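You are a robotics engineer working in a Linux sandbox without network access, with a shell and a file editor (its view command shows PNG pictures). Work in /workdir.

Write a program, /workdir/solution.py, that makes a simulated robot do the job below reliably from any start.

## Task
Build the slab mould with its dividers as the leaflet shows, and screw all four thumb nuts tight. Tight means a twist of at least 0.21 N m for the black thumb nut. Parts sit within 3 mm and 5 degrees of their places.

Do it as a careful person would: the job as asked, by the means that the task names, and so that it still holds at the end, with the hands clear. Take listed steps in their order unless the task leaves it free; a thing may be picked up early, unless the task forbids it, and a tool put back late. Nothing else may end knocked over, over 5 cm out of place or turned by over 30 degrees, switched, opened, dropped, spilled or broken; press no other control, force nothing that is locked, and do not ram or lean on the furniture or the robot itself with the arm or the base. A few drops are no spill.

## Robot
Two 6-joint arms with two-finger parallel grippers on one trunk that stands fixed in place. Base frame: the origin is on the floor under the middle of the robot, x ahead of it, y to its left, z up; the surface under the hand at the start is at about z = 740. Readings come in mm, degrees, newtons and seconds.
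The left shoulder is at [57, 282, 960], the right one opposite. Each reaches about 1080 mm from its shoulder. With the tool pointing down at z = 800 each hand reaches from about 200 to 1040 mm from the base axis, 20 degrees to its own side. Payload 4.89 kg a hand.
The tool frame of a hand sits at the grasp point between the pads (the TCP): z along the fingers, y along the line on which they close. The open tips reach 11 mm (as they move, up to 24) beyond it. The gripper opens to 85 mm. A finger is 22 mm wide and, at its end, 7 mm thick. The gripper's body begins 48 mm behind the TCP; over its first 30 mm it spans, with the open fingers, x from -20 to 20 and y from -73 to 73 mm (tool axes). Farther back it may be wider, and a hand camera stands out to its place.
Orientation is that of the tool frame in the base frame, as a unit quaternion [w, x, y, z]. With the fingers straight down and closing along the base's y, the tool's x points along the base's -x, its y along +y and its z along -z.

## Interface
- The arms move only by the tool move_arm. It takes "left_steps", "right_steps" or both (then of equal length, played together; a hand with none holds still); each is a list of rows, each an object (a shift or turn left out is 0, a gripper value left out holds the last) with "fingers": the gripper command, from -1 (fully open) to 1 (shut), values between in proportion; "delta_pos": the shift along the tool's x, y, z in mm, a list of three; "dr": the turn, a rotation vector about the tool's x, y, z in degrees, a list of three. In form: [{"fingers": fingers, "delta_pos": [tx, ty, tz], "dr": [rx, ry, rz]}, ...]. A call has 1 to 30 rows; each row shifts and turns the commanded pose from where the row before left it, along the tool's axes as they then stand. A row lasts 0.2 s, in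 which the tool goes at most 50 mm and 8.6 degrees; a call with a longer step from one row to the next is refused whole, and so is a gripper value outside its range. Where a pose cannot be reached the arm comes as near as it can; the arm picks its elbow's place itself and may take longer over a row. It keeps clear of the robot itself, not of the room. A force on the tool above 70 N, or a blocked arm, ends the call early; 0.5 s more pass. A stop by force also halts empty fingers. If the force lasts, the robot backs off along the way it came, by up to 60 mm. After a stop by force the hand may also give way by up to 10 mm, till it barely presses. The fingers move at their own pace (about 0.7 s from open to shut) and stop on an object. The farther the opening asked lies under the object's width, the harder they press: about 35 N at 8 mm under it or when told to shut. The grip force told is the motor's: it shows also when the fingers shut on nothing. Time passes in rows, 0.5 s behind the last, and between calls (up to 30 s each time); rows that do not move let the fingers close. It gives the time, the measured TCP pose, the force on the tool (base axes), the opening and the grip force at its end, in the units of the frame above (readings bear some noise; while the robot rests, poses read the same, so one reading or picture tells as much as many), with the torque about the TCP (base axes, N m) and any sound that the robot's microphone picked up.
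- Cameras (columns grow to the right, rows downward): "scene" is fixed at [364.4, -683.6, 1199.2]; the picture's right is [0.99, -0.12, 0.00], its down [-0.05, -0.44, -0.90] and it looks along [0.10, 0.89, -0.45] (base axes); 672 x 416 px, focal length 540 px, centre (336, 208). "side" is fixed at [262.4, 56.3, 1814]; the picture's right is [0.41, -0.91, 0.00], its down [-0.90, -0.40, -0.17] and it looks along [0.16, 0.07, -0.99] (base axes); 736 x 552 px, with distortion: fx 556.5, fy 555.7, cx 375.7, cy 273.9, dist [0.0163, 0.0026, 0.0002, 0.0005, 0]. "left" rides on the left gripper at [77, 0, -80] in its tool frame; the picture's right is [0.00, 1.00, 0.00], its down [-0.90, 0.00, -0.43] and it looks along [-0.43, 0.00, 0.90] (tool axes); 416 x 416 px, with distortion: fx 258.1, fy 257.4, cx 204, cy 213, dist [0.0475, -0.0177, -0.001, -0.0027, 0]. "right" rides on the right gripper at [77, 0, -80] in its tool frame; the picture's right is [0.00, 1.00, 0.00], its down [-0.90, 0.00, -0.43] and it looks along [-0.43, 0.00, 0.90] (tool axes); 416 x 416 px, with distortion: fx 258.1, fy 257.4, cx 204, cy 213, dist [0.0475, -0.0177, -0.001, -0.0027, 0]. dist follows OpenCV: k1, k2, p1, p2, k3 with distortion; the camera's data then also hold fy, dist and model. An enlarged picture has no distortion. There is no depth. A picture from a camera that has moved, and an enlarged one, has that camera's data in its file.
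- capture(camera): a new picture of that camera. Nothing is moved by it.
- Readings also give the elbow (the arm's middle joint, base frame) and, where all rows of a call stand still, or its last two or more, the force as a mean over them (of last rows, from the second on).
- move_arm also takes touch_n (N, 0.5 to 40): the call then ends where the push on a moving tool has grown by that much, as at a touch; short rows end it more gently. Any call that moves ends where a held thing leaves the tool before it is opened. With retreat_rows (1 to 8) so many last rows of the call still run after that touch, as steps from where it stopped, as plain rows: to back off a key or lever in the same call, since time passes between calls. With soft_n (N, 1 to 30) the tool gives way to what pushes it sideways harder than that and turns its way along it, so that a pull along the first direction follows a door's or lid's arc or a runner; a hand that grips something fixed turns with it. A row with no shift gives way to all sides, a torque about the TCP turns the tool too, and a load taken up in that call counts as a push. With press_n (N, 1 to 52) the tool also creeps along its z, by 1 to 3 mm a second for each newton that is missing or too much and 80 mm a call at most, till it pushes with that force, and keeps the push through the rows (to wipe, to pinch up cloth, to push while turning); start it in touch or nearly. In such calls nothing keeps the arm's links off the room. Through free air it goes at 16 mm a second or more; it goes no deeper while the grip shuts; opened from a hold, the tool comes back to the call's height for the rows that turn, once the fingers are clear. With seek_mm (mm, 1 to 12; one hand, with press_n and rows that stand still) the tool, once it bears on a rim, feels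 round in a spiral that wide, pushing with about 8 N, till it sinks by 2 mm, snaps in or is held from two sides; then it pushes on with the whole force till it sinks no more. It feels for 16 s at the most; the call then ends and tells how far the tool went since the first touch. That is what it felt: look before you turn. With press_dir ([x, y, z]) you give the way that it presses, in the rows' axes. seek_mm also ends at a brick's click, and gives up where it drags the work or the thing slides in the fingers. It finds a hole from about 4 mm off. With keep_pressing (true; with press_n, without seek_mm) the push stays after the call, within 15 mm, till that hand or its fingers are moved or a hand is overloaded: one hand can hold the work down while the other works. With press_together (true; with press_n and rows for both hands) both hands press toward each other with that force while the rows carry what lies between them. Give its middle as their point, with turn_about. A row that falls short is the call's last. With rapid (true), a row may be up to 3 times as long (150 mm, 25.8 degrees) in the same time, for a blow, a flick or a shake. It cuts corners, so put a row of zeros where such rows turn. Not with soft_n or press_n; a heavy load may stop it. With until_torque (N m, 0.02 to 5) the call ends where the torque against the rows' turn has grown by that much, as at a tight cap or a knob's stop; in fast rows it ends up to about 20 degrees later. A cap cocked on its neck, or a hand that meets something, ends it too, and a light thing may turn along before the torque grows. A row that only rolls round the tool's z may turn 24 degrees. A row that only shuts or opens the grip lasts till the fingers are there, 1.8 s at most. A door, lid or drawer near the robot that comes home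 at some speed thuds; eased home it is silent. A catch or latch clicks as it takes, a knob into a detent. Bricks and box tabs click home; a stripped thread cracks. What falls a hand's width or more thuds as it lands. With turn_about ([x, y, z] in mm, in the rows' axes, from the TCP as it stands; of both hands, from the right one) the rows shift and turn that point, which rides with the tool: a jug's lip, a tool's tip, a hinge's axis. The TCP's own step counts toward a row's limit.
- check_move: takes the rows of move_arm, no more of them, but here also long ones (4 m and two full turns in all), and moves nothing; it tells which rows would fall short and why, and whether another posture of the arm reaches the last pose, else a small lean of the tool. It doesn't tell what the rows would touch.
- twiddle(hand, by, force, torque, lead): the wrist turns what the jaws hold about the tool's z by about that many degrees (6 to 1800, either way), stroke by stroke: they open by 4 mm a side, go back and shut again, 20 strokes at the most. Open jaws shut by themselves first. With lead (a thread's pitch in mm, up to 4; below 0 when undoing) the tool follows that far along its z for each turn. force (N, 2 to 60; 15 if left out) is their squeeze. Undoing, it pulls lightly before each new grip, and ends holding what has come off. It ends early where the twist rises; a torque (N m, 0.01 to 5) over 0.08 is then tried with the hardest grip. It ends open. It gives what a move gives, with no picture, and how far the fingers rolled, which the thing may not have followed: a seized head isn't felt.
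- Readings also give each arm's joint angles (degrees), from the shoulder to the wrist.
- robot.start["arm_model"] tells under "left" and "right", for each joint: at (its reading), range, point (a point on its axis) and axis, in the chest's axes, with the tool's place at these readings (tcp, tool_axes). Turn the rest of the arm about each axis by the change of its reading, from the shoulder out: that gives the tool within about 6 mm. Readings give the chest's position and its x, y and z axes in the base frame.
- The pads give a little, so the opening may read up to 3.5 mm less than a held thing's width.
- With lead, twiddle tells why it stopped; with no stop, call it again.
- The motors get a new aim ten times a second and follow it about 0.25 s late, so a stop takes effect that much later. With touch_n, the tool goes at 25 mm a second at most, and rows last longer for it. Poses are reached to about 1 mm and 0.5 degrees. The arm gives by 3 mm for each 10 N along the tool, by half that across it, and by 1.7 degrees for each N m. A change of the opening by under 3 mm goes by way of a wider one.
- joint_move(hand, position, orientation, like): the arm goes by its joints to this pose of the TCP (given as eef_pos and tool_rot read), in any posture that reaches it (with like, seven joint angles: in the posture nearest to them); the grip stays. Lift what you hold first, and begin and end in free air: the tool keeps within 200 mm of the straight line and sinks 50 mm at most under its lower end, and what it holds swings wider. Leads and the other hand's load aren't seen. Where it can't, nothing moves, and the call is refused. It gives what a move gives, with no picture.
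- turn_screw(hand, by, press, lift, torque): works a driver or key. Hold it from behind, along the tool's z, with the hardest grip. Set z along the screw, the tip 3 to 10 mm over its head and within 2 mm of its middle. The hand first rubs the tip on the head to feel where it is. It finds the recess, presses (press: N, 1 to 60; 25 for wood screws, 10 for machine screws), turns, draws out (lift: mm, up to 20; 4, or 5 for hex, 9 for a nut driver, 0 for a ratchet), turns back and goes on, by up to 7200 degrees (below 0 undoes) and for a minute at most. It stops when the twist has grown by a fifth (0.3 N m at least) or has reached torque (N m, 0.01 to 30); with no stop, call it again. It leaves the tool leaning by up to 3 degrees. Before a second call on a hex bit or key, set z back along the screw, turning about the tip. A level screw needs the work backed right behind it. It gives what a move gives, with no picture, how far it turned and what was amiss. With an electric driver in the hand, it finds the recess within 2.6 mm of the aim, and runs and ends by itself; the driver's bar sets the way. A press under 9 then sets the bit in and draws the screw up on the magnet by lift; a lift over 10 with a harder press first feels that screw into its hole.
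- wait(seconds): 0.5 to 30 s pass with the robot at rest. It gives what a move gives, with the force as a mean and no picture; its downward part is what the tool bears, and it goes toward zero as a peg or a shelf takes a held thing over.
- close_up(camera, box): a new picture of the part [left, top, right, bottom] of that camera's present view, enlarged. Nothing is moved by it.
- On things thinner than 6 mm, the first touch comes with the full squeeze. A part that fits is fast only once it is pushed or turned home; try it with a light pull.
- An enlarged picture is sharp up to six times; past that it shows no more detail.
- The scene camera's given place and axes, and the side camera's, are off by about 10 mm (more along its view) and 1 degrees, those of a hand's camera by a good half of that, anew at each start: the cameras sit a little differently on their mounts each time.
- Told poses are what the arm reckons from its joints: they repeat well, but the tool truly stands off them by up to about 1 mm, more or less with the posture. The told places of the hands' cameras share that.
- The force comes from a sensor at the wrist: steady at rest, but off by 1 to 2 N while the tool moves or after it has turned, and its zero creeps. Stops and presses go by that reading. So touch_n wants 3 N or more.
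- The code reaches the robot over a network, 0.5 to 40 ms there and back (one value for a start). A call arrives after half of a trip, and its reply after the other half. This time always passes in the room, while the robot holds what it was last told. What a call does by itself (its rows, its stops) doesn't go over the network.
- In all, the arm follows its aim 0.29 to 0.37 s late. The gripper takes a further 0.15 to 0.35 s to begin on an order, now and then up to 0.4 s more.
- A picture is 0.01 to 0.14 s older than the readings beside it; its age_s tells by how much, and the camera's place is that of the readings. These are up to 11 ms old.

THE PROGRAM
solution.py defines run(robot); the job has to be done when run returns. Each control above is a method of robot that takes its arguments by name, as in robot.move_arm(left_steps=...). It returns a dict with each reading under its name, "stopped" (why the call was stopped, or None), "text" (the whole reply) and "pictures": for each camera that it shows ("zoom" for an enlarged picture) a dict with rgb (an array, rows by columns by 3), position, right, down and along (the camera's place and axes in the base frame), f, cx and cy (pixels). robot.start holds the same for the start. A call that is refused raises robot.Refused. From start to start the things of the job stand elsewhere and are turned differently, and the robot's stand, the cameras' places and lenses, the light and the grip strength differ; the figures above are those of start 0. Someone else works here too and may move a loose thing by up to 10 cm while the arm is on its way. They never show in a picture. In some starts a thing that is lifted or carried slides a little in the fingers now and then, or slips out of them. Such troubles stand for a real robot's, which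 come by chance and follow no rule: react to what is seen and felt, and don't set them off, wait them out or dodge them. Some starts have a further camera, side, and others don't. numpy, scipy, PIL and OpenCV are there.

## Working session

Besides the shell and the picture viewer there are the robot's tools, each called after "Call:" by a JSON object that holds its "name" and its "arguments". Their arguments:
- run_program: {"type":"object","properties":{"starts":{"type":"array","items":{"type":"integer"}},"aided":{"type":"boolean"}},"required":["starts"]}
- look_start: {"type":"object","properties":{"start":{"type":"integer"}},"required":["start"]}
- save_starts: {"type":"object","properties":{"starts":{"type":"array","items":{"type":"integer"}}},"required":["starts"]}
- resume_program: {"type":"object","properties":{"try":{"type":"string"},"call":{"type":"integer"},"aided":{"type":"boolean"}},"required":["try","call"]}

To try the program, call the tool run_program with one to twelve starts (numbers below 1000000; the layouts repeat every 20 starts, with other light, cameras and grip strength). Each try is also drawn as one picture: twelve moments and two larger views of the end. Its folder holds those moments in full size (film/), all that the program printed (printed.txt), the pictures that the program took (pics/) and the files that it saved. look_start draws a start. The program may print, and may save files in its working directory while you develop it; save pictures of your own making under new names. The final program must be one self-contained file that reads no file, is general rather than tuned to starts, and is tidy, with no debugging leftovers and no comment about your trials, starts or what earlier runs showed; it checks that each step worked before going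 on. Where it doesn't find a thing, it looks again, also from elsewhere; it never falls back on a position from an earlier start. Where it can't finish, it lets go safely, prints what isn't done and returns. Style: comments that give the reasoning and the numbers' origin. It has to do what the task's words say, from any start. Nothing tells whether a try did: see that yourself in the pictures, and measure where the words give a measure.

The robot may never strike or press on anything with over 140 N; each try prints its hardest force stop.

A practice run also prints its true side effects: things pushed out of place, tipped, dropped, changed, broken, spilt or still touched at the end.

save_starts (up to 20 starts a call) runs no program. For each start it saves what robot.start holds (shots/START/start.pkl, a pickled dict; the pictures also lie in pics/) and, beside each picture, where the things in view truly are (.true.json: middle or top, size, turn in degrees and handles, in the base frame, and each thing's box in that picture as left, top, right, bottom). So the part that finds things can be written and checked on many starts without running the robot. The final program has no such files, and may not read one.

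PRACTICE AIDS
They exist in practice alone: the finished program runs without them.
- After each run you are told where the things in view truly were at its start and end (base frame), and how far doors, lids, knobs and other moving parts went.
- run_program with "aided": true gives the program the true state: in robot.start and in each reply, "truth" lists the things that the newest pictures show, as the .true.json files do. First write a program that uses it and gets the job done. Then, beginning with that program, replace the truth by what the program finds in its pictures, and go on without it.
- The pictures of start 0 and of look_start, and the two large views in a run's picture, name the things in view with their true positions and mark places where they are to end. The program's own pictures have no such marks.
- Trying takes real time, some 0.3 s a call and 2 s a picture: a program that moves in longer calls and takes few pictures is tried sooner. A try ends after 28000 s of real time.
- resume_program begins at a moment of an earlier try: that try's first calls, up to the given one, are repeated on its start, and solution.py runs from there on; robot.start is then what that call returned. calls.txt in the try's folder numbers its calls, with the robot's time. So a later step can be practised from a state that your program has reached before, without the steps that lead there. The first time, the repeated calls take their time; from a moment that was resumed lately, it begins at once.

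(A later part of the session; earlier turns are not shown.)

```bash
cd /workdir && cat src/a_geometry.py src/b_kit.py
```

```text
"""Builds the slab mould as its leaflet shows and screws the four thumb nuts tight.

Order of the leaflet: long walls over the studs (grooves inward), short walls into those
grooves (their own grooves inward), long dividers (slots up), short dividers (slots down),
battens over the studs, thumb nuts.

The fits have about a millimetre of play, so all is measured with the hand cameras. Each is
first calibrated on the base's purple liner. A part is then measured in the fingers and its
seat on the mould with the same camera, so that the errors that remain mostly cancel.

Lengths are in mm, angles in degrees. A pose is a 4 x 4 matrix. A part's frame has its origin
in the middle of its top face, x along it and z up; grooves open toward +y.
"""
import itertools
import math

import cv2
import numpy as np
from scipy.optimize import least_squares
from scipy.spatial.transform import Rotation


class Trouble(Exception):
    """A step did not work; the caller may try it another way."""


# ---------------------------------------------------------------------------- geometry

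def pose(x=0.0, y=0.0, z=0.0, yaw=0.0, pitch=0.0, roll=0.0):
    frame = np.eye(4)
    frame[:3, :3] = Rotation.from_euler("ZYX", [yaw, pitch, roll], degrees=True).as_matrix()
    frame[:3, 3] = x, y, z
    return frame


def angles(frame):
    """Yaw, pitch and roll, as pose() takes them."""
    return Rotation.from_matrix(frame[:3, :3]).as_euler("ZYX", degrees=True)


def yaw_of(frame):
    return math.degrees(math.atan2(frame[1, 0], frame[0, 0]))


def wrap(angle, period=360.0):
    return (angle + period / 2) % period - period / 2


def inv(frame):
    return np.linalg.inv(frame)


def apply(frame, points):
    return np.asarray(points, float) @ frame[:3, :3].T + frame[:3, 3]


def nudge(step):
    """The pose for a shift (mm) and a rotation vector (degrees), given as six numbers."""
    frame = np.eye(4)
    frame[:3, :3] = Rotation.from_rotvec(step[3:], degrees=True).as_matrix()
    frame[:3, 3] = step[:3]
    return frame


def at_height(frame, z):
    frame = frame.copy()
    frame[2, 3] = z
    return frame


def raised(frame, by):
    return at_height(frame, frame[2, 3] + by)


def apart(a, b):
    """The level distance between two poses."""
    return float(np.linalg.norm(a[:2, 3] - b[:2, 3]))


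# ---------------------------------------------------------------------------- the kit
# Sizes are as measured in close-ups of the parts. The mould's frame has its origin in the
# middle of the liner's surface, x along the long walls and z up.

BASE_SIZE = (296.0, 204.0)
LINER_OVER_TABLE = 17.0
STUD_X, STUD_Y, STUD_TOP = 132.0, 89.0, 67.0
STUD_SHOULDER = 55.0        # where the thread ends and the wider shank begins
THREAD_PITCH = 1.25
WALL_TOP = 45.0
SHORT_WALL_X = 115.5        # middle of the long walls' 16.2 mm grooves
LONG_DIVIDER_Y = 27.0       # middle of the short walls' 5.2 mm grooves
SHORT_DIVIDER_X = (-66.0, -22.0, 22.0, 66.0)    # the long dividers' 5.2 mm slots
DIVIDER_TOP = 62.0          # their slots are half as deep
CHAMFER = 1.5               # on the dividers' corners and slot mouths


def edge(start, end, z=0.0):
    """Rows of (x, y, z, outward normal x, y) along an edge that has the part on its left.

    Short edges get as many as 8 points, since they alone fix a part's place along its length.
    """
    start, end = np.array(start, float), np.array(end, float)
    length = np.linalg.norm(end - start)
    way = (end - start) / length
    margin = min(1.5, 0.3 * length)     # corners are rounded
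    steps = np.linspace(margin, length - margin, max(8, int(length / 1.5)))
    return np.array([[*(start + s * way), z, way[1], -way[0]] for s in steps])


def circle(x, radius, hole=False, count=36):
    turn = np.linspace(0, 2 * math.pi, count, endpoint=False)
    rim = np.c_[np.cos(turn), np.sin(turn)]
    return np.c_[rim * radius + [x, 0], np.zeros(count), -rim if hole else rim]


def bar(length, width, notches=(), notch_width=0.0, notch_depth=0.0):
    """The outline of a rectangle with notches in its +y side."""
    x, y = length / 2, width / 2
    corners = [(-x, y), (-x, -y), (x, -y), (x, y)]
    for middle in sorted(notches, reverse=True):
        right, left = middle + notch_width / 2, middle - notch_width / 2
        corners += [(right, y), (right, y - notch_depth), (left, y - notch_depth), (left, y)]
    return np.vstack([edge(a, b) for a, b in zip(corners, corners[1:] + corners[:1])])


def divider_top(length):
    """The outline of a 4 mm sheet's top edge, within its bevels; its ends show at the foot of their chamfers."""
    outline = bar(length, 3.7)
    outline[np.abs(outline[:, 3]) > 0.5, 2] = -CHAMFER
    return outline


class Kind:
    """A kind of part.

    rest: the height of its top over the table where it waits. grip_depth: how far the
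    fingertips go down its sides. landmarks: how far from its middle the spots lie that the
    hand's camera may stand over when it is gripped, the best first. Each is at or near a groove,
    hole or end: seen from straight above, these tell its place whatever its exact height.
    """

    def __init__(self, name, size, outline, rest, grip_depth, landmarks=(), grooved=False):
        self.name, self.outline, self.rest, self.grooved = name, outline, rest, grooved
        self.length, self.width, self.height = size
        self.grip_depth, self.landmarks = grip_depth, landmarks
        self.opening = self.width + 8       # the battens lie as little as 19 mm apart


LONG_WALL = Kind("long wall", (292, 20, 45),
                 np.vstack([bar(292, 20, (-SHORT_WALL_X, SHORT_WALL_X), 16.2, 5),
                            circle(-STUD_X, 4.8, True), circle(STUD_X, 4.8, True)]),
                 rest=45, grip_depth=32, landmarks=(SHORT_WALL_X, 100, STUD_X), grooved=True)
SHORT_WALL = Kind("short wall", (167, 15, 45), bar(167, 15, (-LONG_DIVIDER_Y, LONG_DIVIDER_Y), 5.2, 4),
                  rest=45, grip_depth=32, landmarks=(75.5, 88, 100, 42, 30), grooved=True)
LONG_DIVIDER = Kind("long divider", (223, 4, 62), divider_top(223), rest=74, grip_depth=28, landmarks=(103.5,))
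SHORT_DIVIDER = Kind("short divider", (157, 4, 62), divider_top(157), rest=74, grip_depth=28, landmarks=(70.5,))
BATTEN = Kind("batten", (204, 28, 14),
              np.vstack([bar(204, 28), circle(-STUD_Y, 4.9, True), circle(STUD_Y, 4.9, True)]),
              rest=14, grip_depth=11, landmarks=(STUD_Y, 82, 75))
NUT = Kind("thumb nut", (29, 29, 18), np.vstack([circle(0, 13.5, count=60), circle(0, 4.3, True)]),
           rest=18, grip_depth=12)
LINER_OUTLINE = bar(214, 156)
```

```bash
cd /workdir && cat src/c_vision.py src/d_fit.py
```

```text
# ---------------------------------------------------------------------------- pictures

TABLE_COLOUR = np.array([80.0, 98.0, 114.0])    # the table's blue at an average exposure


class View:
    """An undistorted picture, with the camera's told pose and the error of its mount."""

    def __init__(self, picture, mount, gains):
        self.rgb = (picture["rgb"] * gains).astype(np.float32)
        axes = np.stack([picture["right"], picture["down"], picture["along"]], axis=1)
        self.told = np.eye(4)
        self.told[:3, :3] = Rotation.from_matrix(axes).as_matrix()
        self.told[:3, 3] = picture["position"]
        self.mount = mount
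        self.focal = picture["f"]
        # The told centre counts from the picture's corner, arrays from the first pixel's middle.
        self.centre = np.array([picture["cx"], picture["cy"]]) - 0.5

    @property
    def camera(self):
        return self.told @ self.mount

    def slopes(self, points):
        """The points' directions from the camera, as right and down over along."""
        local = apply(inv(self.camera), points)
        return local[..., :2] / np.maximum(local[..., 2:], 1e-3)

    def colours(self, points):
        """The colours seen at a two-dimensional array of points; NaN outside the picture."""
        pixels = (self.slopes(points) * self.focal + self.centre).astype(np.float32)
        return cv2.remap(self.rgb, pixels[..., 0], pixels[..., 1], cv2.INTER_LINEAR,
                         borderMode=cv2.BORDER_CONSTANT, borderValue=(np.nan,) * 3)


def white_balance(rgb, otherwise):
    """Factors that undo a picture's exposure and colour cast, going by the table's blue."""
    pixels = rgb.reshape(-1, 3).astype(float)
    red, green, blue = pixels.T
    table = (blue > 1.15 * red) & (blue > 1.05 * green) & (green > 1.05 * red) & (green > 35)
    return TABLE_COLOUR / np.median(pixels[table], axis=0) if table.mean() > 0.1 else otherwise


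def ramp(value, low, high):
    return np.clip((value - low) / (high - low), 0, 1)


def likeness(rgb, what):
    """How much each colour is that of a kind's top face, of the liner or of the table.

    Hue picks the material. Brightness then sets a top face apart from the sides under it,
    which get about two thirds of its light.
    """
    red, green, blue = np.moveaxis(np.nan_to_num(rgb) + 1.0, -1, 0)
    wood = ramp(red / blue, 1.2, 1.4)
    if what == "table":
        return ramp(blue / red, 1.15, 1.3) * ramp(blue / green, 1.0, 1.08) * ramp(green / red, 1.0, 1.1)
    if what == "liner":
        return ramp(red / green, 1.02, 1.1) * ramp(blue / green, 1.08, 1.18) * ramp(green, 50, 80)
    if what is LONG_WALL:
        return wood * ramp(green / red, 0.73, 0.79) * red / 210
    if what is SHORT_WALL:
        return wood * ramp(green / red, 0.82, 0.77) * red / 210
    if what is BATTEN:
        return ramp(red / blue, 1.1, 1.3) * ramp(green / red, 0.86, 0.8) * ramp(red, 215, 180) * ramp(red, 60, 110)
    if what is SHORT_DIVIDER:
        return ramp(green / red, 1.2, 1.4) * ramp(green / blue, 0.92, 0.98) * green / 200
    low, high = np.minimum(np.minimum(red, green), blue), np.maximum(np.maximum(red, green), blue)
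    if what is LONG_DIVIDER or what == "white":
        return ramp(low / high, 0.75, 0.85) * low / 220
    return np.maximum(ramp(low / high, 0.76, 0.86) * ramp(high, 150, 120), ramp(high, 40, 28)) * (high > 1)


class Plan:
    """A map of one level plane, stitched from views; each spot from the view most overhead."""

    def __init__(self, views, z, low, high, cell):
        self.z, self.low, self.cell = z, np.array(low, float), cell
        x, y = np.meshgrid(np.arange(low[0], high[0], cell), np.arange(low[1], high[1], cell))
        self.points = np.stack([x, y, np.full_like(x, z)], axis=-1)
        self.rgb = np.full(self.points.shape, np.nan, np.float32)
        nearest = np.full(x.shape, np.inf)
        for view in views:
            rgb = view.colours(self.points)
            right, down = np.moveaxis(view.slopes(self.points), -1, 0)
            # The open fingers fill the picture's lower corners, the palm its lower edge.
            clear = ((down < 0.08) | (np.abs(right) < 0.26)) & (down < 0.68)
            offset = np.linalg.norm(self.points[..., :2] - view.camera[:2, 3], axis=-1)
            better = clear & np.isfinite(rgb[..., 0]) & (offset < nearest)
            self.rgb[better], nearest[better] = rgb[better], offset[better]

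    def likeness(self, what):
        return likeness(self.rgb, what).astype(np.float32)

    def _disc(self, width):
        return cv2.getStructuringElement(cv2.MORPH_ELLIPSE, (int(width / self.cell) | 1,) * 2)

    def _patches(self, what, solid):
        """A mask of the patches of a colour that are at least `solid` wide."""
        return cv2.morphologyEx((self.likeness(what) > 0.6).astype(np.uint8), cv2.MORPH_OPEN, self._disc(solid))

    def _hull(self, patches, margin):
        mask = np.zeros_like(patches)
        if patches.any():
            cv2.fillConvexPoly(mask, cv2.convexHull(cv2.findNonZero(patches)), 1)
        return cv2.dilate(mask, self._disc(2 * margin)) > 0

    def table(self, margin):
        """A mask of the table's blue top with all that stands on it, and a margin round it."""
        return self._hull(self._patches("table", 10), margin)

    def leaflet(self):
        """A mask of the leaflet: the largest group of broad white patches over the table."""
        patches = self._patches("white", 20) * self.table(0)
        if patches.any():
            count, labels = cv2.connectedComponents(cv2.dilate(patches, self._disc(70)))
            patches *= labels == np.bincount(labels[patches > 0], minlength=count).argmax()
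        return self._hull(patches, 8)

    def liner(self):
        """The liner's pose, from the rectangle round its purple; None if none has its size."""
        purple = (self.likeness("liner") > 0.5).astype(np.uint8)
        # Dividers and their shadows cut the liner into fields, up to 30 mm apart as seen.
        for bridge in (4, 30):
            size = int(bridge / self.cell) | 1
            joined = cv2.morphologyEx(purple, cv2.MORPH_CLOSE, np.ones((size, size), np.uint8))
            for contour in cv2.findContours(joined, cv2.RETR_EXTERNAL, cv2.CHAIN_APPROX_SIMPLE)[0]:
                middle, sides, turn = cv2.minAreaRect(contour)
                if abs(max(sides) * self.cell - 214) < 18 and abs(min(sides) * self.cell - 156) < 15:
                    turn += 0 if sides[0] > sides[1] else 90
                    return pose(*(self.low + np.array(middle) * self.cell), self.z, turn % 180)
        return None

    def find(self, kind, allowed):
        """(score, pose) of the things of a kind that stand within a mask, the best first."""
        strength = self.likeness(kind) * allowed
        score, turn = self._discs(strength) if kind is NUT else self._bars(strength, kind)
        found = []
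        while score.max() > 0.25 and len(found) < 6:
            best = np.unravel_index(score.argmax(), score.shape)
            place = pose(*self.points[best], turn[best])
            found.append((float(score[best]), place))
            local = np.abs(apply(inv(place), self.points))
            score[(local[..., 0] < kind.length * 0.8) & (local[..., 1] < kind.width / 2 + 18)] = 0
        return found

    def _discs(self, strength):
        """Per spot: a nut-sized disc's likeness less that of the ring round it."""
        half = int(26 / self.cell)
        radius = np.hypot(*np.mgrid[-half:half + 1, -half:half + 1]) * self.cell
        disc, ring = radius < 13, (radius > 19) & (radius < 26)
        kernel = (disc / disc.sum() - 1.5 * ring / ring.sum()).astype(np.float32)
        return cv2.filter2D(strength, -1, kernel), np.zeros_like(strength)

    def _bars(self, strength, kind):
        """Per spot: the score and turn of the bar that fits best.

        A bar has its colour in all four quarters of its length, and less of it beyond both
        sides and both ends.
        """
        score, turns = np.zeros_like(strength), np.zeros_like(strength)
        rows, columns = np.nonzero(strength > 0.3)
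        if len(rows) < 20:
            return score, turns
        middle, radius = cv2.minEnclosingCircle(np.c_[columns, rows].astype(np.float32))
        size = int(2 * radius + 40 / self.cell)
        length, width, band = kind.length / self.cell, kind.width / self.cell, 4 / self.cell

        def mean(image, long, wide, *offsets):
            blurred = cv2.blur(image, (int(long) | 1, int(wide) | 1))
            return [np.roll(blurred, (round(dy), round(dx)), (0, 1)) for dx, dy in offsets]

        for turn in np.arange(0, 180, 1.0 if kind.width < 10 else 2.0):
            warp = cv2.getRotationMatrix2D(middle, turn, 1.0)
            warp[:, 2] += size / 2 - np.array(middle)
            image = cv2.warpAffine(strength, warp, (size, size))
            quarters = mean(image, 0.23 * length, 0.7 * width,
                            *[(share * length, 0) for share in (-0.36, -0.12, 0.12, 0.36)])
            inside = np.minimum.reduce(quarters)
            sides = mean(image, 0.9 * length, band, (0, width / 2 + band), (0, -width / 2 - band))
            ends = mean(image, band, 0.7 * width, (length / 2 + 1.5 * band, 0), (-length / 2 - 1.5 * band, 0))
            around = sides + ends
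            fit = (inside - sum(around) / 4) * (np.maximum.reduce(around) < 0.9 * inside)
            fit = cv2.warpAffine(fit, warp, strength.shape[::-1], flags=cv2.INTER_LINEAR | cv2.WARP_INVERSE_MAP)
            turns[fit > score] = turn
            score = np.maximum(score, fit)
        return score, turns


# ---------------------------------------------------------------------------- fitting outlines

# Which of a pose's six numbers (shift x, y, z; turn about x, y, z) a fit may change.
SHIFT, LEVEL, LEVEL_AND_HEIGHT, IN_FINGERS = (0, 1), (0, 1, 5), (0, 1, 2, 5), (0, 1, 2, 4, 5)


class Edges:
    """What one view shows across an outline, `reach` to either side of each of its points.

    strength tells, per point and offset, how sharply the colour leaves that of the top face.
    That colour is known by `what` the thing is; with `local`, it is taken from just inside each point.
    """

    def __init__(self, view, frame, outline, what, reach, local):
        points = apply(frame, outline[:, :3])
        camera = view.camera[:3, 3]
        self.pixel = float(np.median(np.linalg.norm(points - camera, axis=1))) / view.focal
        step = max(self.pixel / 2, reach / 80)
        blur = max(1.2 * self.pixel, step)
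        count = int((reach + 3 * blur) / step) + 1
        self.offsets = np.arange(-count, count + 1) * step
        normals = outline[:, 3:] @ frame[:3, :2].T
        lines = points[:, None] + self.offsets[:, None] * normals[:, None]
        sideways = np.cross(normals, frame[:3, 2])[:, None]
        rgb = np.mean([view.colours(lines + s * sideways) for s in (-0.3, 0, 0.3)], axis=0)
        seen = np.isfinite(rgb[:, np.abs(self.offsets) < 4 * blur]).all(axis=(1, 2))
        self.outline, rgb = outline[seen], rgb[seen]
        self.rays = (points[seen] - camera) @ frame[:3, :3]
        self.strength = np.zeros(rgb.shape[:2], np.float32)
        if seen.any():
            like = likeness(rgb, what)
            if local:
                own = rgb[:, self.offsets < -reach].mean(axis=1, keepdims=True)
            else:
                own = np.median(np.nan_to_num(rgb[like >= 0.9 * np.percentile(like, 95)]), axis=0)
            # The difference saturates, so that the top's own edge beats stronger ones beyond it.
            away = 130 * np.tanh(np.linalg.norm(rgb - own, axis=-1) / 130)
            # A chamfer is lit otherwise than the top, so its foot is told by the hue alone.
            chamfered = self.outline[:, 2] < 0
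            away[chamfered] = -130 * ramp(like[chamfered], 0, 0.45)
            away = cv2.GaussianBlur(away, (6 * int(blur / step) + 3, 1), blur / step)
            self.strength = np.nan_to_num(np.gradient(away, axis=1)) * (2.5 * blur / step)     # a step's height
            self.strength[:, np.abs(self.offsets) > reach] = 0

    def levers(self):
        """How far each edge point seems to move along its normal, per mm and degree of the part."""
        normals = self.outline[:, 3:]
        parallax = -np.sum(normals * self.rays[:, :2], axis=1) / self.rays[:, 2]
        shift = np.c_[normals, parallax]
        return np.c_[shift, np.radians(np.cross(self.outline[:, :3], shift))]

    def peaks(self):
        """Each point's strongest edge: its offset, and whether it stands out from the grain."""
        rows = np.arange(len(self.strength))
        best = 1 + self.strength[:, 1:-1].argmax(axis=1)
        before, peak, after = (self.strength[rows, best + k] for k in (-1, 0, 1))
        between = 0.5 * (after - before) / np.maximum(2 * peak - before - after, 1e-6)
        return self.offsets[best] + between * (self.offsets[1] - self.offsets[0]), peak > 12


def vote(edges, search, turns):
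    """The level shift and turn, within `search` mm, that lays the outline on the most edges."""
    cell = search / 12
    span = max(np.abs(e.outline[:, :2]).max() for e in edges)
    grid = np.arange(-12, 13) * cell
    steps = np.array(list(itertools.product(grid, grid, np.degrees(grid[::2] / span) if turns else [0.0])))
    votes = np.zeros(len(steps))
    for e in edges:
        step = e.offsets[1] - e.offsets[0]
        strength = cv2.dilate(np.maximum(e.strength, 0), np.ones((1, int(cell / step) | 1), np.uint8))
        strength += cv2.blur(strength, (int(2 * cell / step) | 1, 1))
        index = np.rint((steps @ e.levers()[:, LEVEL].T - e.offsets[0]) / step).astype(int)
        votes += strength[np.arange(len(strength)), np.clip(index, 0, len(e.offsets) - 1)].sum(axis=1)
    x, y, turn = steps[votes.argmax()]
    return pose(x, y, yaw=turn)


class Fit:
    """The pose at which an outline lies on the edges that the views show.

    With `search`, the guess may be off by that many mm. matches holds, per view, the outline's
    rows that found their edge and that edge's offsets. along and across are the shares that
    did so, of the points in view that fix the part's x and its y.
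    """

    def __init__(self, views, frame, outline, what, free, search=0.0, reach=1.5):
        self.pose, self.matches, self.along, self.across = frame, [], 0.0, 0.0

        def measure(distance, local=False):
            found = [(view, Edges(view, self.pose, outline, what, distance, local)) for view in views]
            return [(view, e) for view, e in found if len(e.outline)]

        if search:
            edges = [e for _, e in measure(1.3 * search)]
            if not edges:
                return
            self.pose = self.pose @ vote(edges, search, 5 in free)
        for distance, local in ((reach, False), (reach, False), (max(0.9, reach / 2), True), (max(0.7, reach / 3), True)):
            found = measure(distance, local)
            if not found:
                return
            levers = np.vstack([e.levers()[:, free] for _, e in found])
            # Bevels make a top face look a little narrower all round; that is fitted as well.
            levers = np.c_[levers, np.ones(len(levers))]
            offsets, clear = map(np.concatenate, zip(*[e.peaks() for _, e in found]))
            pixel = np.concatenate([np.full(len(e.outline), e.pixel) for _, e in found])
            slack = 0.15 + 0.3 * pixel      # rounded edges, and the picture's resolution
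            step = np.zeros(len(free) + 1)
            firmness = np.diag([0.5] * len(free) + [1e6 if 2 in free else 30.0])
            for spread in (6, 4, 2, 1, 1, 1):
                weight = clear / slack ** 2 / (1 + ((offsets - levers @ step) / (spread * slack)) ** 2) ** 2
                normal = levers.T @ (levers * weight[:, None]) + firmness
                step = np.linalg.solve(normal, levers.T @ (weight * offsets))
            full = np.zeros(6)
            full[list(free)] = step[:-1]
            self.growth = step[-1]  #DEV
            before, self.pose = self.pose, self.pose @ nudge(full)
        good = clear & (np.abs(offsets - levers @ step) < 2.5 * slack)
        rows = np.vstack([e.outline for _, e in found])
        lengthwise = np.abs(rows[:, 3]) > 0.7
        self.along = good[lengthwise].sum() / max(lengthwise.sum(), 6)
        self.across = good[~lengthwise].sum() / max(np.sum(~lengthwise), 6)
        spots = apply(before, rows[:, :3] + offsets[:, None] * np.c_[rows[:, 3:], np.zeros(len(rows))])
        owner = np.concatenate([np.full(len(e.outline), k) for k, (_, e) in enumerate(found)])
        self.matches = [(view, rows[good & (owner == k)], spots[good & (owner == k)])
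                        for k, (view, _) in enumerate(found)]

    def sure(self, share=0.5):
        return min(self.along, self.across) >= share

    def __str__(self):  #DEV
        return f"{show(self.pose)} along {self.along:.2f} across {self.across:.2f} g {getattr(self, 'growth', 0):.2f}"  #DEV


def find_stud(view, frame, search):
    """The middle of a stud's tip, within `search` mm of a pose; None if there is none.

    The tip is a mirror, of any grey. It is told by being a flat of one colour, 6 mm across,
    with other colours all round it: those of its chamfer.
    """
    cell, half = 0.1, int(10 * search) + 50
    y, x = np.mgrid[-half:half + 1, -half:half + 1] * cell
    rgb = np.nan_to_num(view.colours(apply(frame, np.stack([x, y, 0 * x], axis=-1))))
    rgb = cv2.GaussianBlur(rgb, (0, 0), 1.0)
    disc = (np.hypot(*np.mgrid[-28:29, -28:29]) * cell < 2.75).astype(np.float32)
    mean = cv2.filter2D(rgb, -1, disc / disc.sum())
    spread = np.sqrt(np.maximum(cv2.filter2D(rgb ** 2, -1, disc / disc.sum()) - mean ** 2, 0).sum(axis=-1))
    rim = [np.roll(rgb, (round(radius * math.sin(turn)), round(radius * math.cos(turn))), (0, 1))
           for turn in np.linspace(0, 2 * math.pi, 24, endpoint=False) for radius in (33, 45)]
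    contrast = np.mean([np.tanh(np.linalg.norm(colour - mean, axis=-1) / 25) for colour in rim], axis=0)
    grey = mean.min(axis=-1) > 0.75 * mean.max(axis=-1)
    score = cv2.GaussianBlur(contrast - spread / 30, (0, 0), 1.0) * grey * (np.hypot(x, y) < search)
    best = np.unravel_index(score.argmax(), score.shape)
    note(f"   stud score {score[best]:.2f} contrast {contrast[best]:.2f} spread {spread[best]:.1f}")  #DEV
    return apply(frame, [x[best], y[best], 0]) if score[best] > 0.35 else None


def near(outline, point, radius):
    return outline[np.linalg.norm(outline[:, :2] - point[:2], axis=1) < radius]


def solve_mount(sightings, mount, liner):
    """The camera mount's error and the liner's pose that best explain all sightings of it.

    A sighting is (told camera pose, outline rows, their directions in the camera's frame).
    """
    def misses(values):
        result = []
        for told, rows, rays in sightings:
            camera = inv(liner @ pose(*values[6:])) @ told @ nudge(values[:6])
            rays = rays @ camera[:3, :3].T
            hits = camera[:3, 3] - rays * (camera[2, 3] / rays[:, 2:])
            result.append(np.sum((hits[:, :2] - rows[:, :2]) * rows[:, 3:], axis=1))
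        # The mount is off by some 6 mm and 0.6 degrees; this holds it while views are few.
        return np.concatenate(result + [0.1 * values[:6] / [6, 6, 6, 0.6, 0.6, 0.6]])

    first = np.r_[mount[:3, 3], Rotation.from_matrix(mount[:3, :3]).as_rotvec(degrees=True), np.zeros(4)]
    solution = least_squares(misses, first, loss="soft_l1", f_scale=0.4)
    return nudge(solution.x[:6]), liner @ pose(*solution.x[6:]), float(np.median(np.abs(solution.fun)))
```

```bash
cd /workdir && cat src/e_hand.py && cat dev/harness.py dev/build.sh dev/ed.py dev/log.sh
```

```text
# ---------------------------------------------------------------------------- the hands
# A hand's frame is its tool frame turned so that z points up from the fingers: it equals the
# base's axes when the fingers point down and the camera is on the robot's side.

TOOL_AXES = np.diag([-1.0, 1.0, -1.0])
CAMERA_ON_HAND = np.array([[0, 0.9028, 0.4301, -77], [1, 0, 0, 0], [0, 0.4301, -0.9028, 80], [0, 0, 0, 1]])
CAMERA_LEAN = 25.5          # pitching the hand by this much makes its camera look straight down
PICTURE_SIZE = 416
FULL_GAP = 85.0
TIP_REACH = 24.0            # of the fingertips beyond the TCP, at openings under 40 mm
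WRIST_HEIGHT = 242.0        # of the wrist over the TCP, from the arm's model
WRIST_OFFSET = 127.0        # of the wrist from the arm's plane, from the arm's model


def gripper_outline(gap):
    """Points on the gripper's flanks, in the hand's frame, as measured in a picture from the side."""
    heights = np.arange(0, 96, 1.5)     # over the fingertips
    flank = np.interp(heights, [0, 7, 37, 44, 60, 95], np.r_[gap / 2 + np.array([7, 13, 13, 32, 37]), 67])
    return np.array([(x * (11 if z < 37 else 18), side * y, z - TIP_REACH)
                     for y, z in zip(flank, heights) for side in (-1, 1) for x in (-1, -0.5, 0, 0.5, 1)])


class Hand:
    def __init__(self, robot, side):
        self.robot, self.side = robot, side
        self.outward = 1 if side == "left" else -1
        self.axis = np.array(robot.start["chest position"]) + robot.start["arm_model"][side]["point"][0]
        self.mount, self.gains = np.eye(4), np.ones(3)
        self.held = None
        self.liner_height = None    # as this hand sees it, once its camera is calibrated
        self._read(robot.start)
        self.aim = self.pose        # the commanded pose, which the rows of a call start from

    def _read(self, reply):
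        w, x, y, z = reply[self.side + "_tool_rot"]
        self.pose = np.eye(4)
        self.pose[:3, :3] = Rotation.from_quat([x, y, z, w]).as_matrix() @ TOOL_AXES
        self.pose[:3, 3] = reply[self.side + "_eef_pos"]
        self.gap = reply[self.side + "_finger_gap"]
        self.force = np.array(reply[self.side + "_force"])
        self.torque = np.array(reply[self.side + "_wrist_torque"])
        self.reply = reply

    @property
    def lens(self):
        """The camera's place in the hand's frame."""
        return (CAMERA_ON_HAND @ self.mount)[:3, 3]

    def stretch(self, goal):
        """The level distance from the arm's axis to its wrist; its links allow up to 900 mm."""
        return float(np.linalg.norm(apply(goal, [0, 0, WRIST_HEIGHT])[:2] - self.axis[:2]))

    def can_roll_to(self, goal):
        """Whether the last joint, with its range of 170 degrees either way, allows this yaw."""
        dx, dy = goal[:2, 3] - self.axis[:2]
        heading = math.degrees(math.atan2(dy, dx))
        heading += self.outward * math.degrees(math.asin(min(1.0, WRIST_OFFSET / math.hypot(dx, dy))))
        return abs(yaw_of(goal)) < 125 and abs(yaw_of(goal) - heading) < 155

    def can_go(self, *goals):
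        """Whether the arm gets through these poses without meeting the robot itself."""
        return "every row is in reach" in self.robot.check_move(**{self.side + "_steps": self._rows(list(goals))})["text"]

    def _rows(self, path):
        rows = []
        for here, there in zip([self.aim] + path, path):
            step = inv(here) @ there
            turn = Rotation.from_matrix(step[:3, :3]).as_rotvec(degrees=True)
            rows.append({"delta_pos": (TOOL_AXES @ step[:3, 3]).tolist(), "dr": (TOOL_AXES @ turn).tolist()})
        return rows

    def follow(self, path, still=2, gap=None, **options):
        """Moves through poses, a row each, and rests for `still` rows. False if it was stopped."""
        rows = self._rows(path) + [{"delta_pos": [0, 0, 0]} for _ in range(still)]
        if gap is not None:
            rows[0]["fingers"] = 1 - 2 * gap / FULL_GAP
        for first in range(0, len(rows), 30):
            self._read(self.robot.move_arm(**{self.side + "_steps": rows[first:first + 30]}, **options))
            if self.reply["stopped"]:
                note("stopped:", self.reply["stopped"])  #DEV
                self.aim = self.pose
                return False
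        self.aim = path[-1] if path else self.aim
        return True

    def line(self, start, goal, speed=45.0, eased=True):
        """Poses from start to goal, `speed` mm a row. Yaw goes through 0, never through 180."""
        first, last = np.r_[start[:3, 3], angles(start)], np.r_[goal[:3, 3], angles(goal)]
        rows = max(np.linalg.norm(last[:3] - first[:3]) / speed, np.abs(last[3:] - first[3:]).sum() / 8.0)
        steps = np.ones(max(1, math.ceil(rows)))
        if eased and rows > 0.4:
            steps = np.r_[0.3, 0.6, steps[1:], 0.6, 0.3]
        return [pose(*(first + share * (last - first))) for share in np.cumsum(steps) / steps.sum()]

    def go(self, *goals, speed=45.0, gap=None):
        """Moves through free air, by straight lines; raises Trouble if it does not get there."""
        path = []
        for goal in goals:
            path += self.line(path[-1] if path else self.aim, goal, speed)
        if not self.follow(path, gap=gap):
            raise Trouble(f"the {self.side} arm was stopped on its way: {self.reply['stopped']}")
        # Poses are reached to 1 mm and half a degree; more shows that the aim was lost track of.
        for retry in (True, False):
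            miss = inv(goals[-1]) @ self.pose
            if np.linalg.norm(miss[:3, 3]) < 1.8 and np.abs(angles(miss)).max() < 0.8:
                return
            note("missed by", show(miss))  #DEV
            self.aim = self.pose
            if retry and np.linalg.norm(miss[:3, 3]) < 12:
                self.follow(self.line(self.aim, goals[-1], speed))
            elif np.linalg.norm(miss[:3, 3]) > 4:
                raise Trouble(f"the {self.side} arm cannot reach {np.round(goals[-1][:3, 3])}")

    def travel(self, goal, over, gap=None):
        """Goes to a pose by a way that keeps the TCP at least as high as `over` while it moves level."""
        goals = [goal]
        if apart(self.aim, goal) > 8 or abs(yaw_of(self.aim) - yaw_of(goal)) > 8:
            goals = [at_height(self.aim, over)] if self.aim[2, 3] < over - 1 else []
            goals += [at_height(goal, over), goal] if goal[2, 3] < over - 1 else [goal]
        self.go(*goals, gap=gap)

    def align(self, goal, points, tolerance):
        """Goes to a pose so that points that ride with the hand are within tolerance, level.

        The arm aims in steps of 1 mm and half a degree, on a grid that lies differently after
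        each larger move. So the hand backs off and comes in again until the rest is small.
        """
        for attempt in range(9):
            miss = np.abs(apply(inv(goal) @ self.pose, points) - points)[:, :2].max()
            if miss < tolerance + 0.04 * attempt:
                note("  align", attempt, f"{miss:.2f}")  #DEV
                return
            # Part of each miss is taken as an error in the reckoned aim, the rest as the grid's.
            error = inv(self.aim) @ self.pose
            self.aim = self.aim @ pose(*(0.4 * np.r_[error[:3, 3], angles(error)]))
            self.follow([goal @ pose(1.5, 1.5, 4, yaw=2.0), goal])

    def feel_down(self, to_z, speed, touch=4.0):
        """Goes straight down, `speed` mm a row, till it touches. True if it did."""
        return not self.follow(self.line(self.aim, at_height(self.aim, to_z), speed, eased=False),
                               still=0, touch_n=touch)

    def tare(self):
        """Takes the force and torque in free air as zero.

        After a turn of the wrist the sensor reads up to 6 N off, until a call that feels for a
        touch; so such a call comes first.
        """
        self.follow([raised(self.aim, 0.2)], still=0, touch_n=20)
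        self.follow([], still=3)
        self.zero = self.force, self.torque

    def load(self):
        """The force and the torque on the tool since tare(), in the hand's axes."""
        axes = self.pose[:3, :3]
        return (self.force - self.zero[0]) @ axes, (self.torque - self.zero[1]) @ axes

    def open_to(self, gap):
        self._read(self.robot.move_arm(**{self.side + "_steps": [{"fingers": 1 - 2 * gap / FULL_GAP}]}))

    def twiddle(self, by, torque):
        """Screws a nut down, stroke by stroke. Gives the degrees turned and whether that twist was reached."""
        self._read(self.robot.twiddle(hand=self.side, by=by, force=15, torque=torque, lead=THREAD_PITCH))
        self.aim = self.pose
        return self.reply["fingers rolled"], "rose to the torque" in (self.reply["stopped"] or "")

    def _picture(self, box):
        return self.robot.close_up(camera=self.side, box=box)["pictures"]["zoom"]

    def look(self):
        """The whole picture. It is asked for as an enlargement, since these have no distortion."""
        picture = self._picture([0, 0, PICTURE_SIZE, PICTURE_SIZE])
        self.gains = white_balance(picture["rgb"], self.gains)
        return View(picture, self.mount, self.gains)

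    def zoom(self, points, margin):
        """An enlarged picture of the points, with a margin in mm round them."""
        lens = self.robot.start["pictures"][self.side]
        local = apply(inv(self.pose @ CAMERA_ON_HAND @ self.mount), np.atleast_2d(points))
        depth = np.maximum(local[:, 2:], 20.0)
        slopes = local[:, :2] / depth
        slopes *= 1 + lens["dist"][0] * np.sum(slopes ** 2, axis=1, keepdims=True)
        pixels, rim = slopes * lens["f"] + [lens["cx"], lens["cy"]], margin * lens["f"] / depth
        low = np.clip((pixels - rim).min(axis=0), 0, PICTURE_SIZE)
        high = np.clip((pixels + rim).max(axis=0), 0, PICTURE_SIZE)
        # Enlargements are sharp up to six times.
        size = math.ceil(min(max(np.max(high - low), PICTURE_SIZE / 6), PICTURE_SIZE))
        left, top = (int(c) for c in np.clip((low + high - size) / 2, 0, PICTURE_SIZE - size))
        return View(self._picture([left, top, left + size, top + size]), self.mount, self.gains)

    def over(self, point, height, yaw=0.0, pitch=0.0, ahead=0.0, aside=0.0):
        """The hand's pose with its camera `height` over a point, which lies `ahead` and `aside` of it."""
        goal = pose(*point, yaw) @ pose(-ahead, -aside, height, pitch=pitch)
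        return goal @ pose(*-self.lens)




# ============ DEV harness: counts calls, saves state, resumes
import pickle, os, traceback, json as _json
class _Counting:
    def __init__(self, robot, n=0):
        self._r, self.n, self.start, self.Refused = robot, n, robot.start, robot.Refused
    def __getattr__(self, name):
        f = getattr(self._r, name)
        def call(**kw):
            self.n += 1
            r = f(**kw)
            if _CFG.get("verbose"):
                if name != "close_up": note("   [%d] %s" % (self.n, name), " | ".join(l for l in r["text"].split("\n") if not l.startswith(("left_", "right_", "chest"))), {k: v for k, v in r.items() if not k.startswith(("left_", "right_", "chest", "text", "pictures", "truth"))})
            if "truth" in r and name == "close_up": _watch(r)
            return r
        return call
_known, _last, _job = {}, {}, []
_NAMES = {"long wall": "long mould wall", "short wall": "short mould wall", "batten": "dark batten", "thumb nut": "black thumb nut"}
def _watch(r):
    job = _job[0]; h = job.active; mine = None
    if h is not None and h.held is not None:
        c = [t for t in r["truth"] if t["name"] == _NAMES.get(h.held.kind.name, h.held.kind.name)]
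        c = [t for t in c if np.linalg.norm(np.array(t["centre"]) - h.pose[:3, 3]) < 75]
        if c:
            mine = min(c, key=lambda t: np.linalg.norm(np.array(t["centre"]) - h.pose[:3, 3]))
            l = np.r_[apply(inv(h.pose), mine["centre"]), mine["tilt"]]
            if _last.get("id") != id(h.held) or np.abs(l - _last["l"]).max() > 1.6:
                note("  TRUE in hand" if _last.get("id") != id(h.held) else "!!TRUE slid", np.round(l, 1), "zext", mine["foot_top_z"][1] - mine["foot_top_z"][0], "call", job.robot.n)
                _last.update(id=id(h.held), l=l)
    for t in r["truth"]:
        if t is mine: continue
        k = _known.setdefault(t["name"], [])
        p = np.array(t["centre"])
        if not k or min(np.linalg.norm(p - q) for q in k) > 6:
            inm = job.mould is not None and np.all(np.abs(apply(inv(job.mould), p)[:2]) < (140, 95)) and "base" not in t["name"]
            if job.guesses and not inm and np.linalg.norm(p - h.pose[:3, 3]) > 45 or t["tilt"] > 3:
                note("!!TRUE new place", t["name"], t["centre"], "yaw", t["yaw"], "tilt", t["tilt"], "call", job.robot.n, "t", h.reply["time"])
            k.append(p)
_CFG = _json.load(open("/workdir/dev/cfg.json"))
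def _pack(o):
    if isinstance(o, View):
        return ("View", dict(o.__dict__, rgb=o.rgb.astype(np.float16)))
    return o
def _save(job):
    kinds = {k.name: v for k, v in job.guesses.items()}
    hands = {h.side: {k: v for k, v in h.__dict__.items() if k not in ("robot", "reply", "held")} for h in (job.left, job.right)}
    rest = {k: v for k, v in job.__dict__.items() if k not in ("robot", "left", "right", "active", "guesses", "overview", "steps", "done")}
    rest["done"] = [s.name for s in job.done]
    st = dict(hands=hands, guesses=kinds, overview=[_pack(v)[1] for v in job.overview], rest=rest, active=job.active.side,
              n=job.robot.n, start={k: job.robot.start[k] for k in ("arm_model", "chest position")},
              lens={s: {k: v for k, v in job.robot.start["pictures"][s].items() if k != "rgb"} for s in ("left", "right")})
    pickle.dump(st, open("state_%d.pkl" % job.robot.n, "wb"))
    _json.dump([float(c) for h in (job.left, job.right) for c in h.pose[:3, 3]], open("state_%d.json" % job.robot.n, "w"))
    note("#### saved at call", job.robot.n, "done", len(job.done), "t", job.active.reply["time"])
def _load(robot):
    import glob
    here = np.r_[robot.start["left_eef_pos"], robot.start["right_eef_pos"]]
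    fs = sorted(glob.glob("/workdir/runs/*/state_*.json"), reverse=True)
    path = next(f for f in fs if np.abs(np.array(_json.load(open(f))) - here).max() < 0.45)[:-4] + "pkl"
    note("resuming", path)
    st = pickle.load(open(path, "rb"))
    robot.n = st["n"]
    first = dict(robot.start); first.update(st["start"]); first["pictures"] = st["lens"]
    r = robot._r.wait(seconds=0.5); robot.n += 1
    for k, v in r.items():
        if k != "pictures": first.setdefault(k, v)
    robot.start = first
    job = Job(robot)
    for h in (job.left, job.right):
        h.__dict__.update(st["hands"][h.side])
    job.__dict__.update(st["rest"]); job.active = getattr(job, st["active"])
    job.done = [s for step in job.steps for s in step if s.name in job.done]
    if job.home is None: job.home = job.mould[:2, 3]
    names = {k.name: k for k in (LONG_WALL, SHORT_WALL, LONG_DIVIDER, SHORT_DIVIDER, BATTEN, NUT)}
    job.guesses = {names[k]: v for k, v in st["guesses"].items()}
    for d in st["overview"]:
        v = View.__new__(View); v.__dict__.update(d); v.rgb = v.rgb.astype(np.float32); job.overview.append(v)
    return job
_place_one = Job.place_one
def _wrapped(self, *a):
    if _CFG.get("save", True): _save(self)
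    if len(self.done) >= _CFG.get("stop_after", 99): raise SystemExit
    return _place_one(self, *a)
Job.place_one = _wrapped
_log = []
def note(*w):
    _log.append(" ".join(str(x) for x in w)); open("log.txt", "a").write(_log[-1] + "\n")
def run(robot):
    robot = _Counting(robot)
    try:
        job = _load(robot) if robot.start["time"] > 1 else Job(robot)
        _job.append(job)
        if _CFG.get("skip"): job.steps = [s for s in job.steps if not any(w in s[0].name for w in _CFG["skip"])]
        if _CFG.get("exec"):
            exec(open(_CFG["exec"]).read(), dict(globals(), job=job, robot=robot))
        else:
            job.work()
            note("ALL DONE", job.active.reply["time"])
            m = job.mould; v = job.look_down(job.active, m[0, 3] + 10, m[1, 3]); g = Plan([v], m[2, 3], MAP_LOW, MAP_HIGH, 2.0).liner()
            note("liner at end", g is not None and show(inv(m) @ g))
    except SystemExit:
        pass
    except Exception:
        note(traceback.format_exc()); print(traceback.format_exc()[-250:])
#!/bin/bash
# dev/build.sh [extra.py]  -> solution.py with DEV lines
cd /workdir; cat src/[a-z]_*.py $1 > solution.py; python3 -m py_compile solution.py && rm -rf __pycache__
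def sub(path, old, new):
    s=open(path).read(); assert s.count(old)==1,(path,old[:50],s.count(old)); open(path,'w').write(s.replace(old,new))
def between(path,a,b,new):
    s=open(path).read(); i=s.index(a); j=s.index(b,i); open(path,'w').write(s[:i]+new+s[j:])
J='/workdir/src/f_job.py'; H='/workdir/src/e_hand.py'; F='/workdir/src/d_fit.py'; V='/workdir/src/c_vision.py'; K='/workdir/src/b_kit.py'; G='/workdir/src/a_geometry.py'; D='/workdir/dev/harness.py'
#!/bin/bash
# dev/log.sh RUNDIRGLOB [from-pattern]
for d in /workdir/runs/$1; do echo "##### $d"; grep -v -e '^  File' -e '^    [a-z~^]' -e '^stopped: stopped in row.*as much as was asked' $d/log.txt | sed -n "/${2:-.}/,\$p" | cut -c1-${W:-170} | sed 's/ 0.00 0.00\]/]/g; s/along/al/g; s/across/ac/g'; done
```

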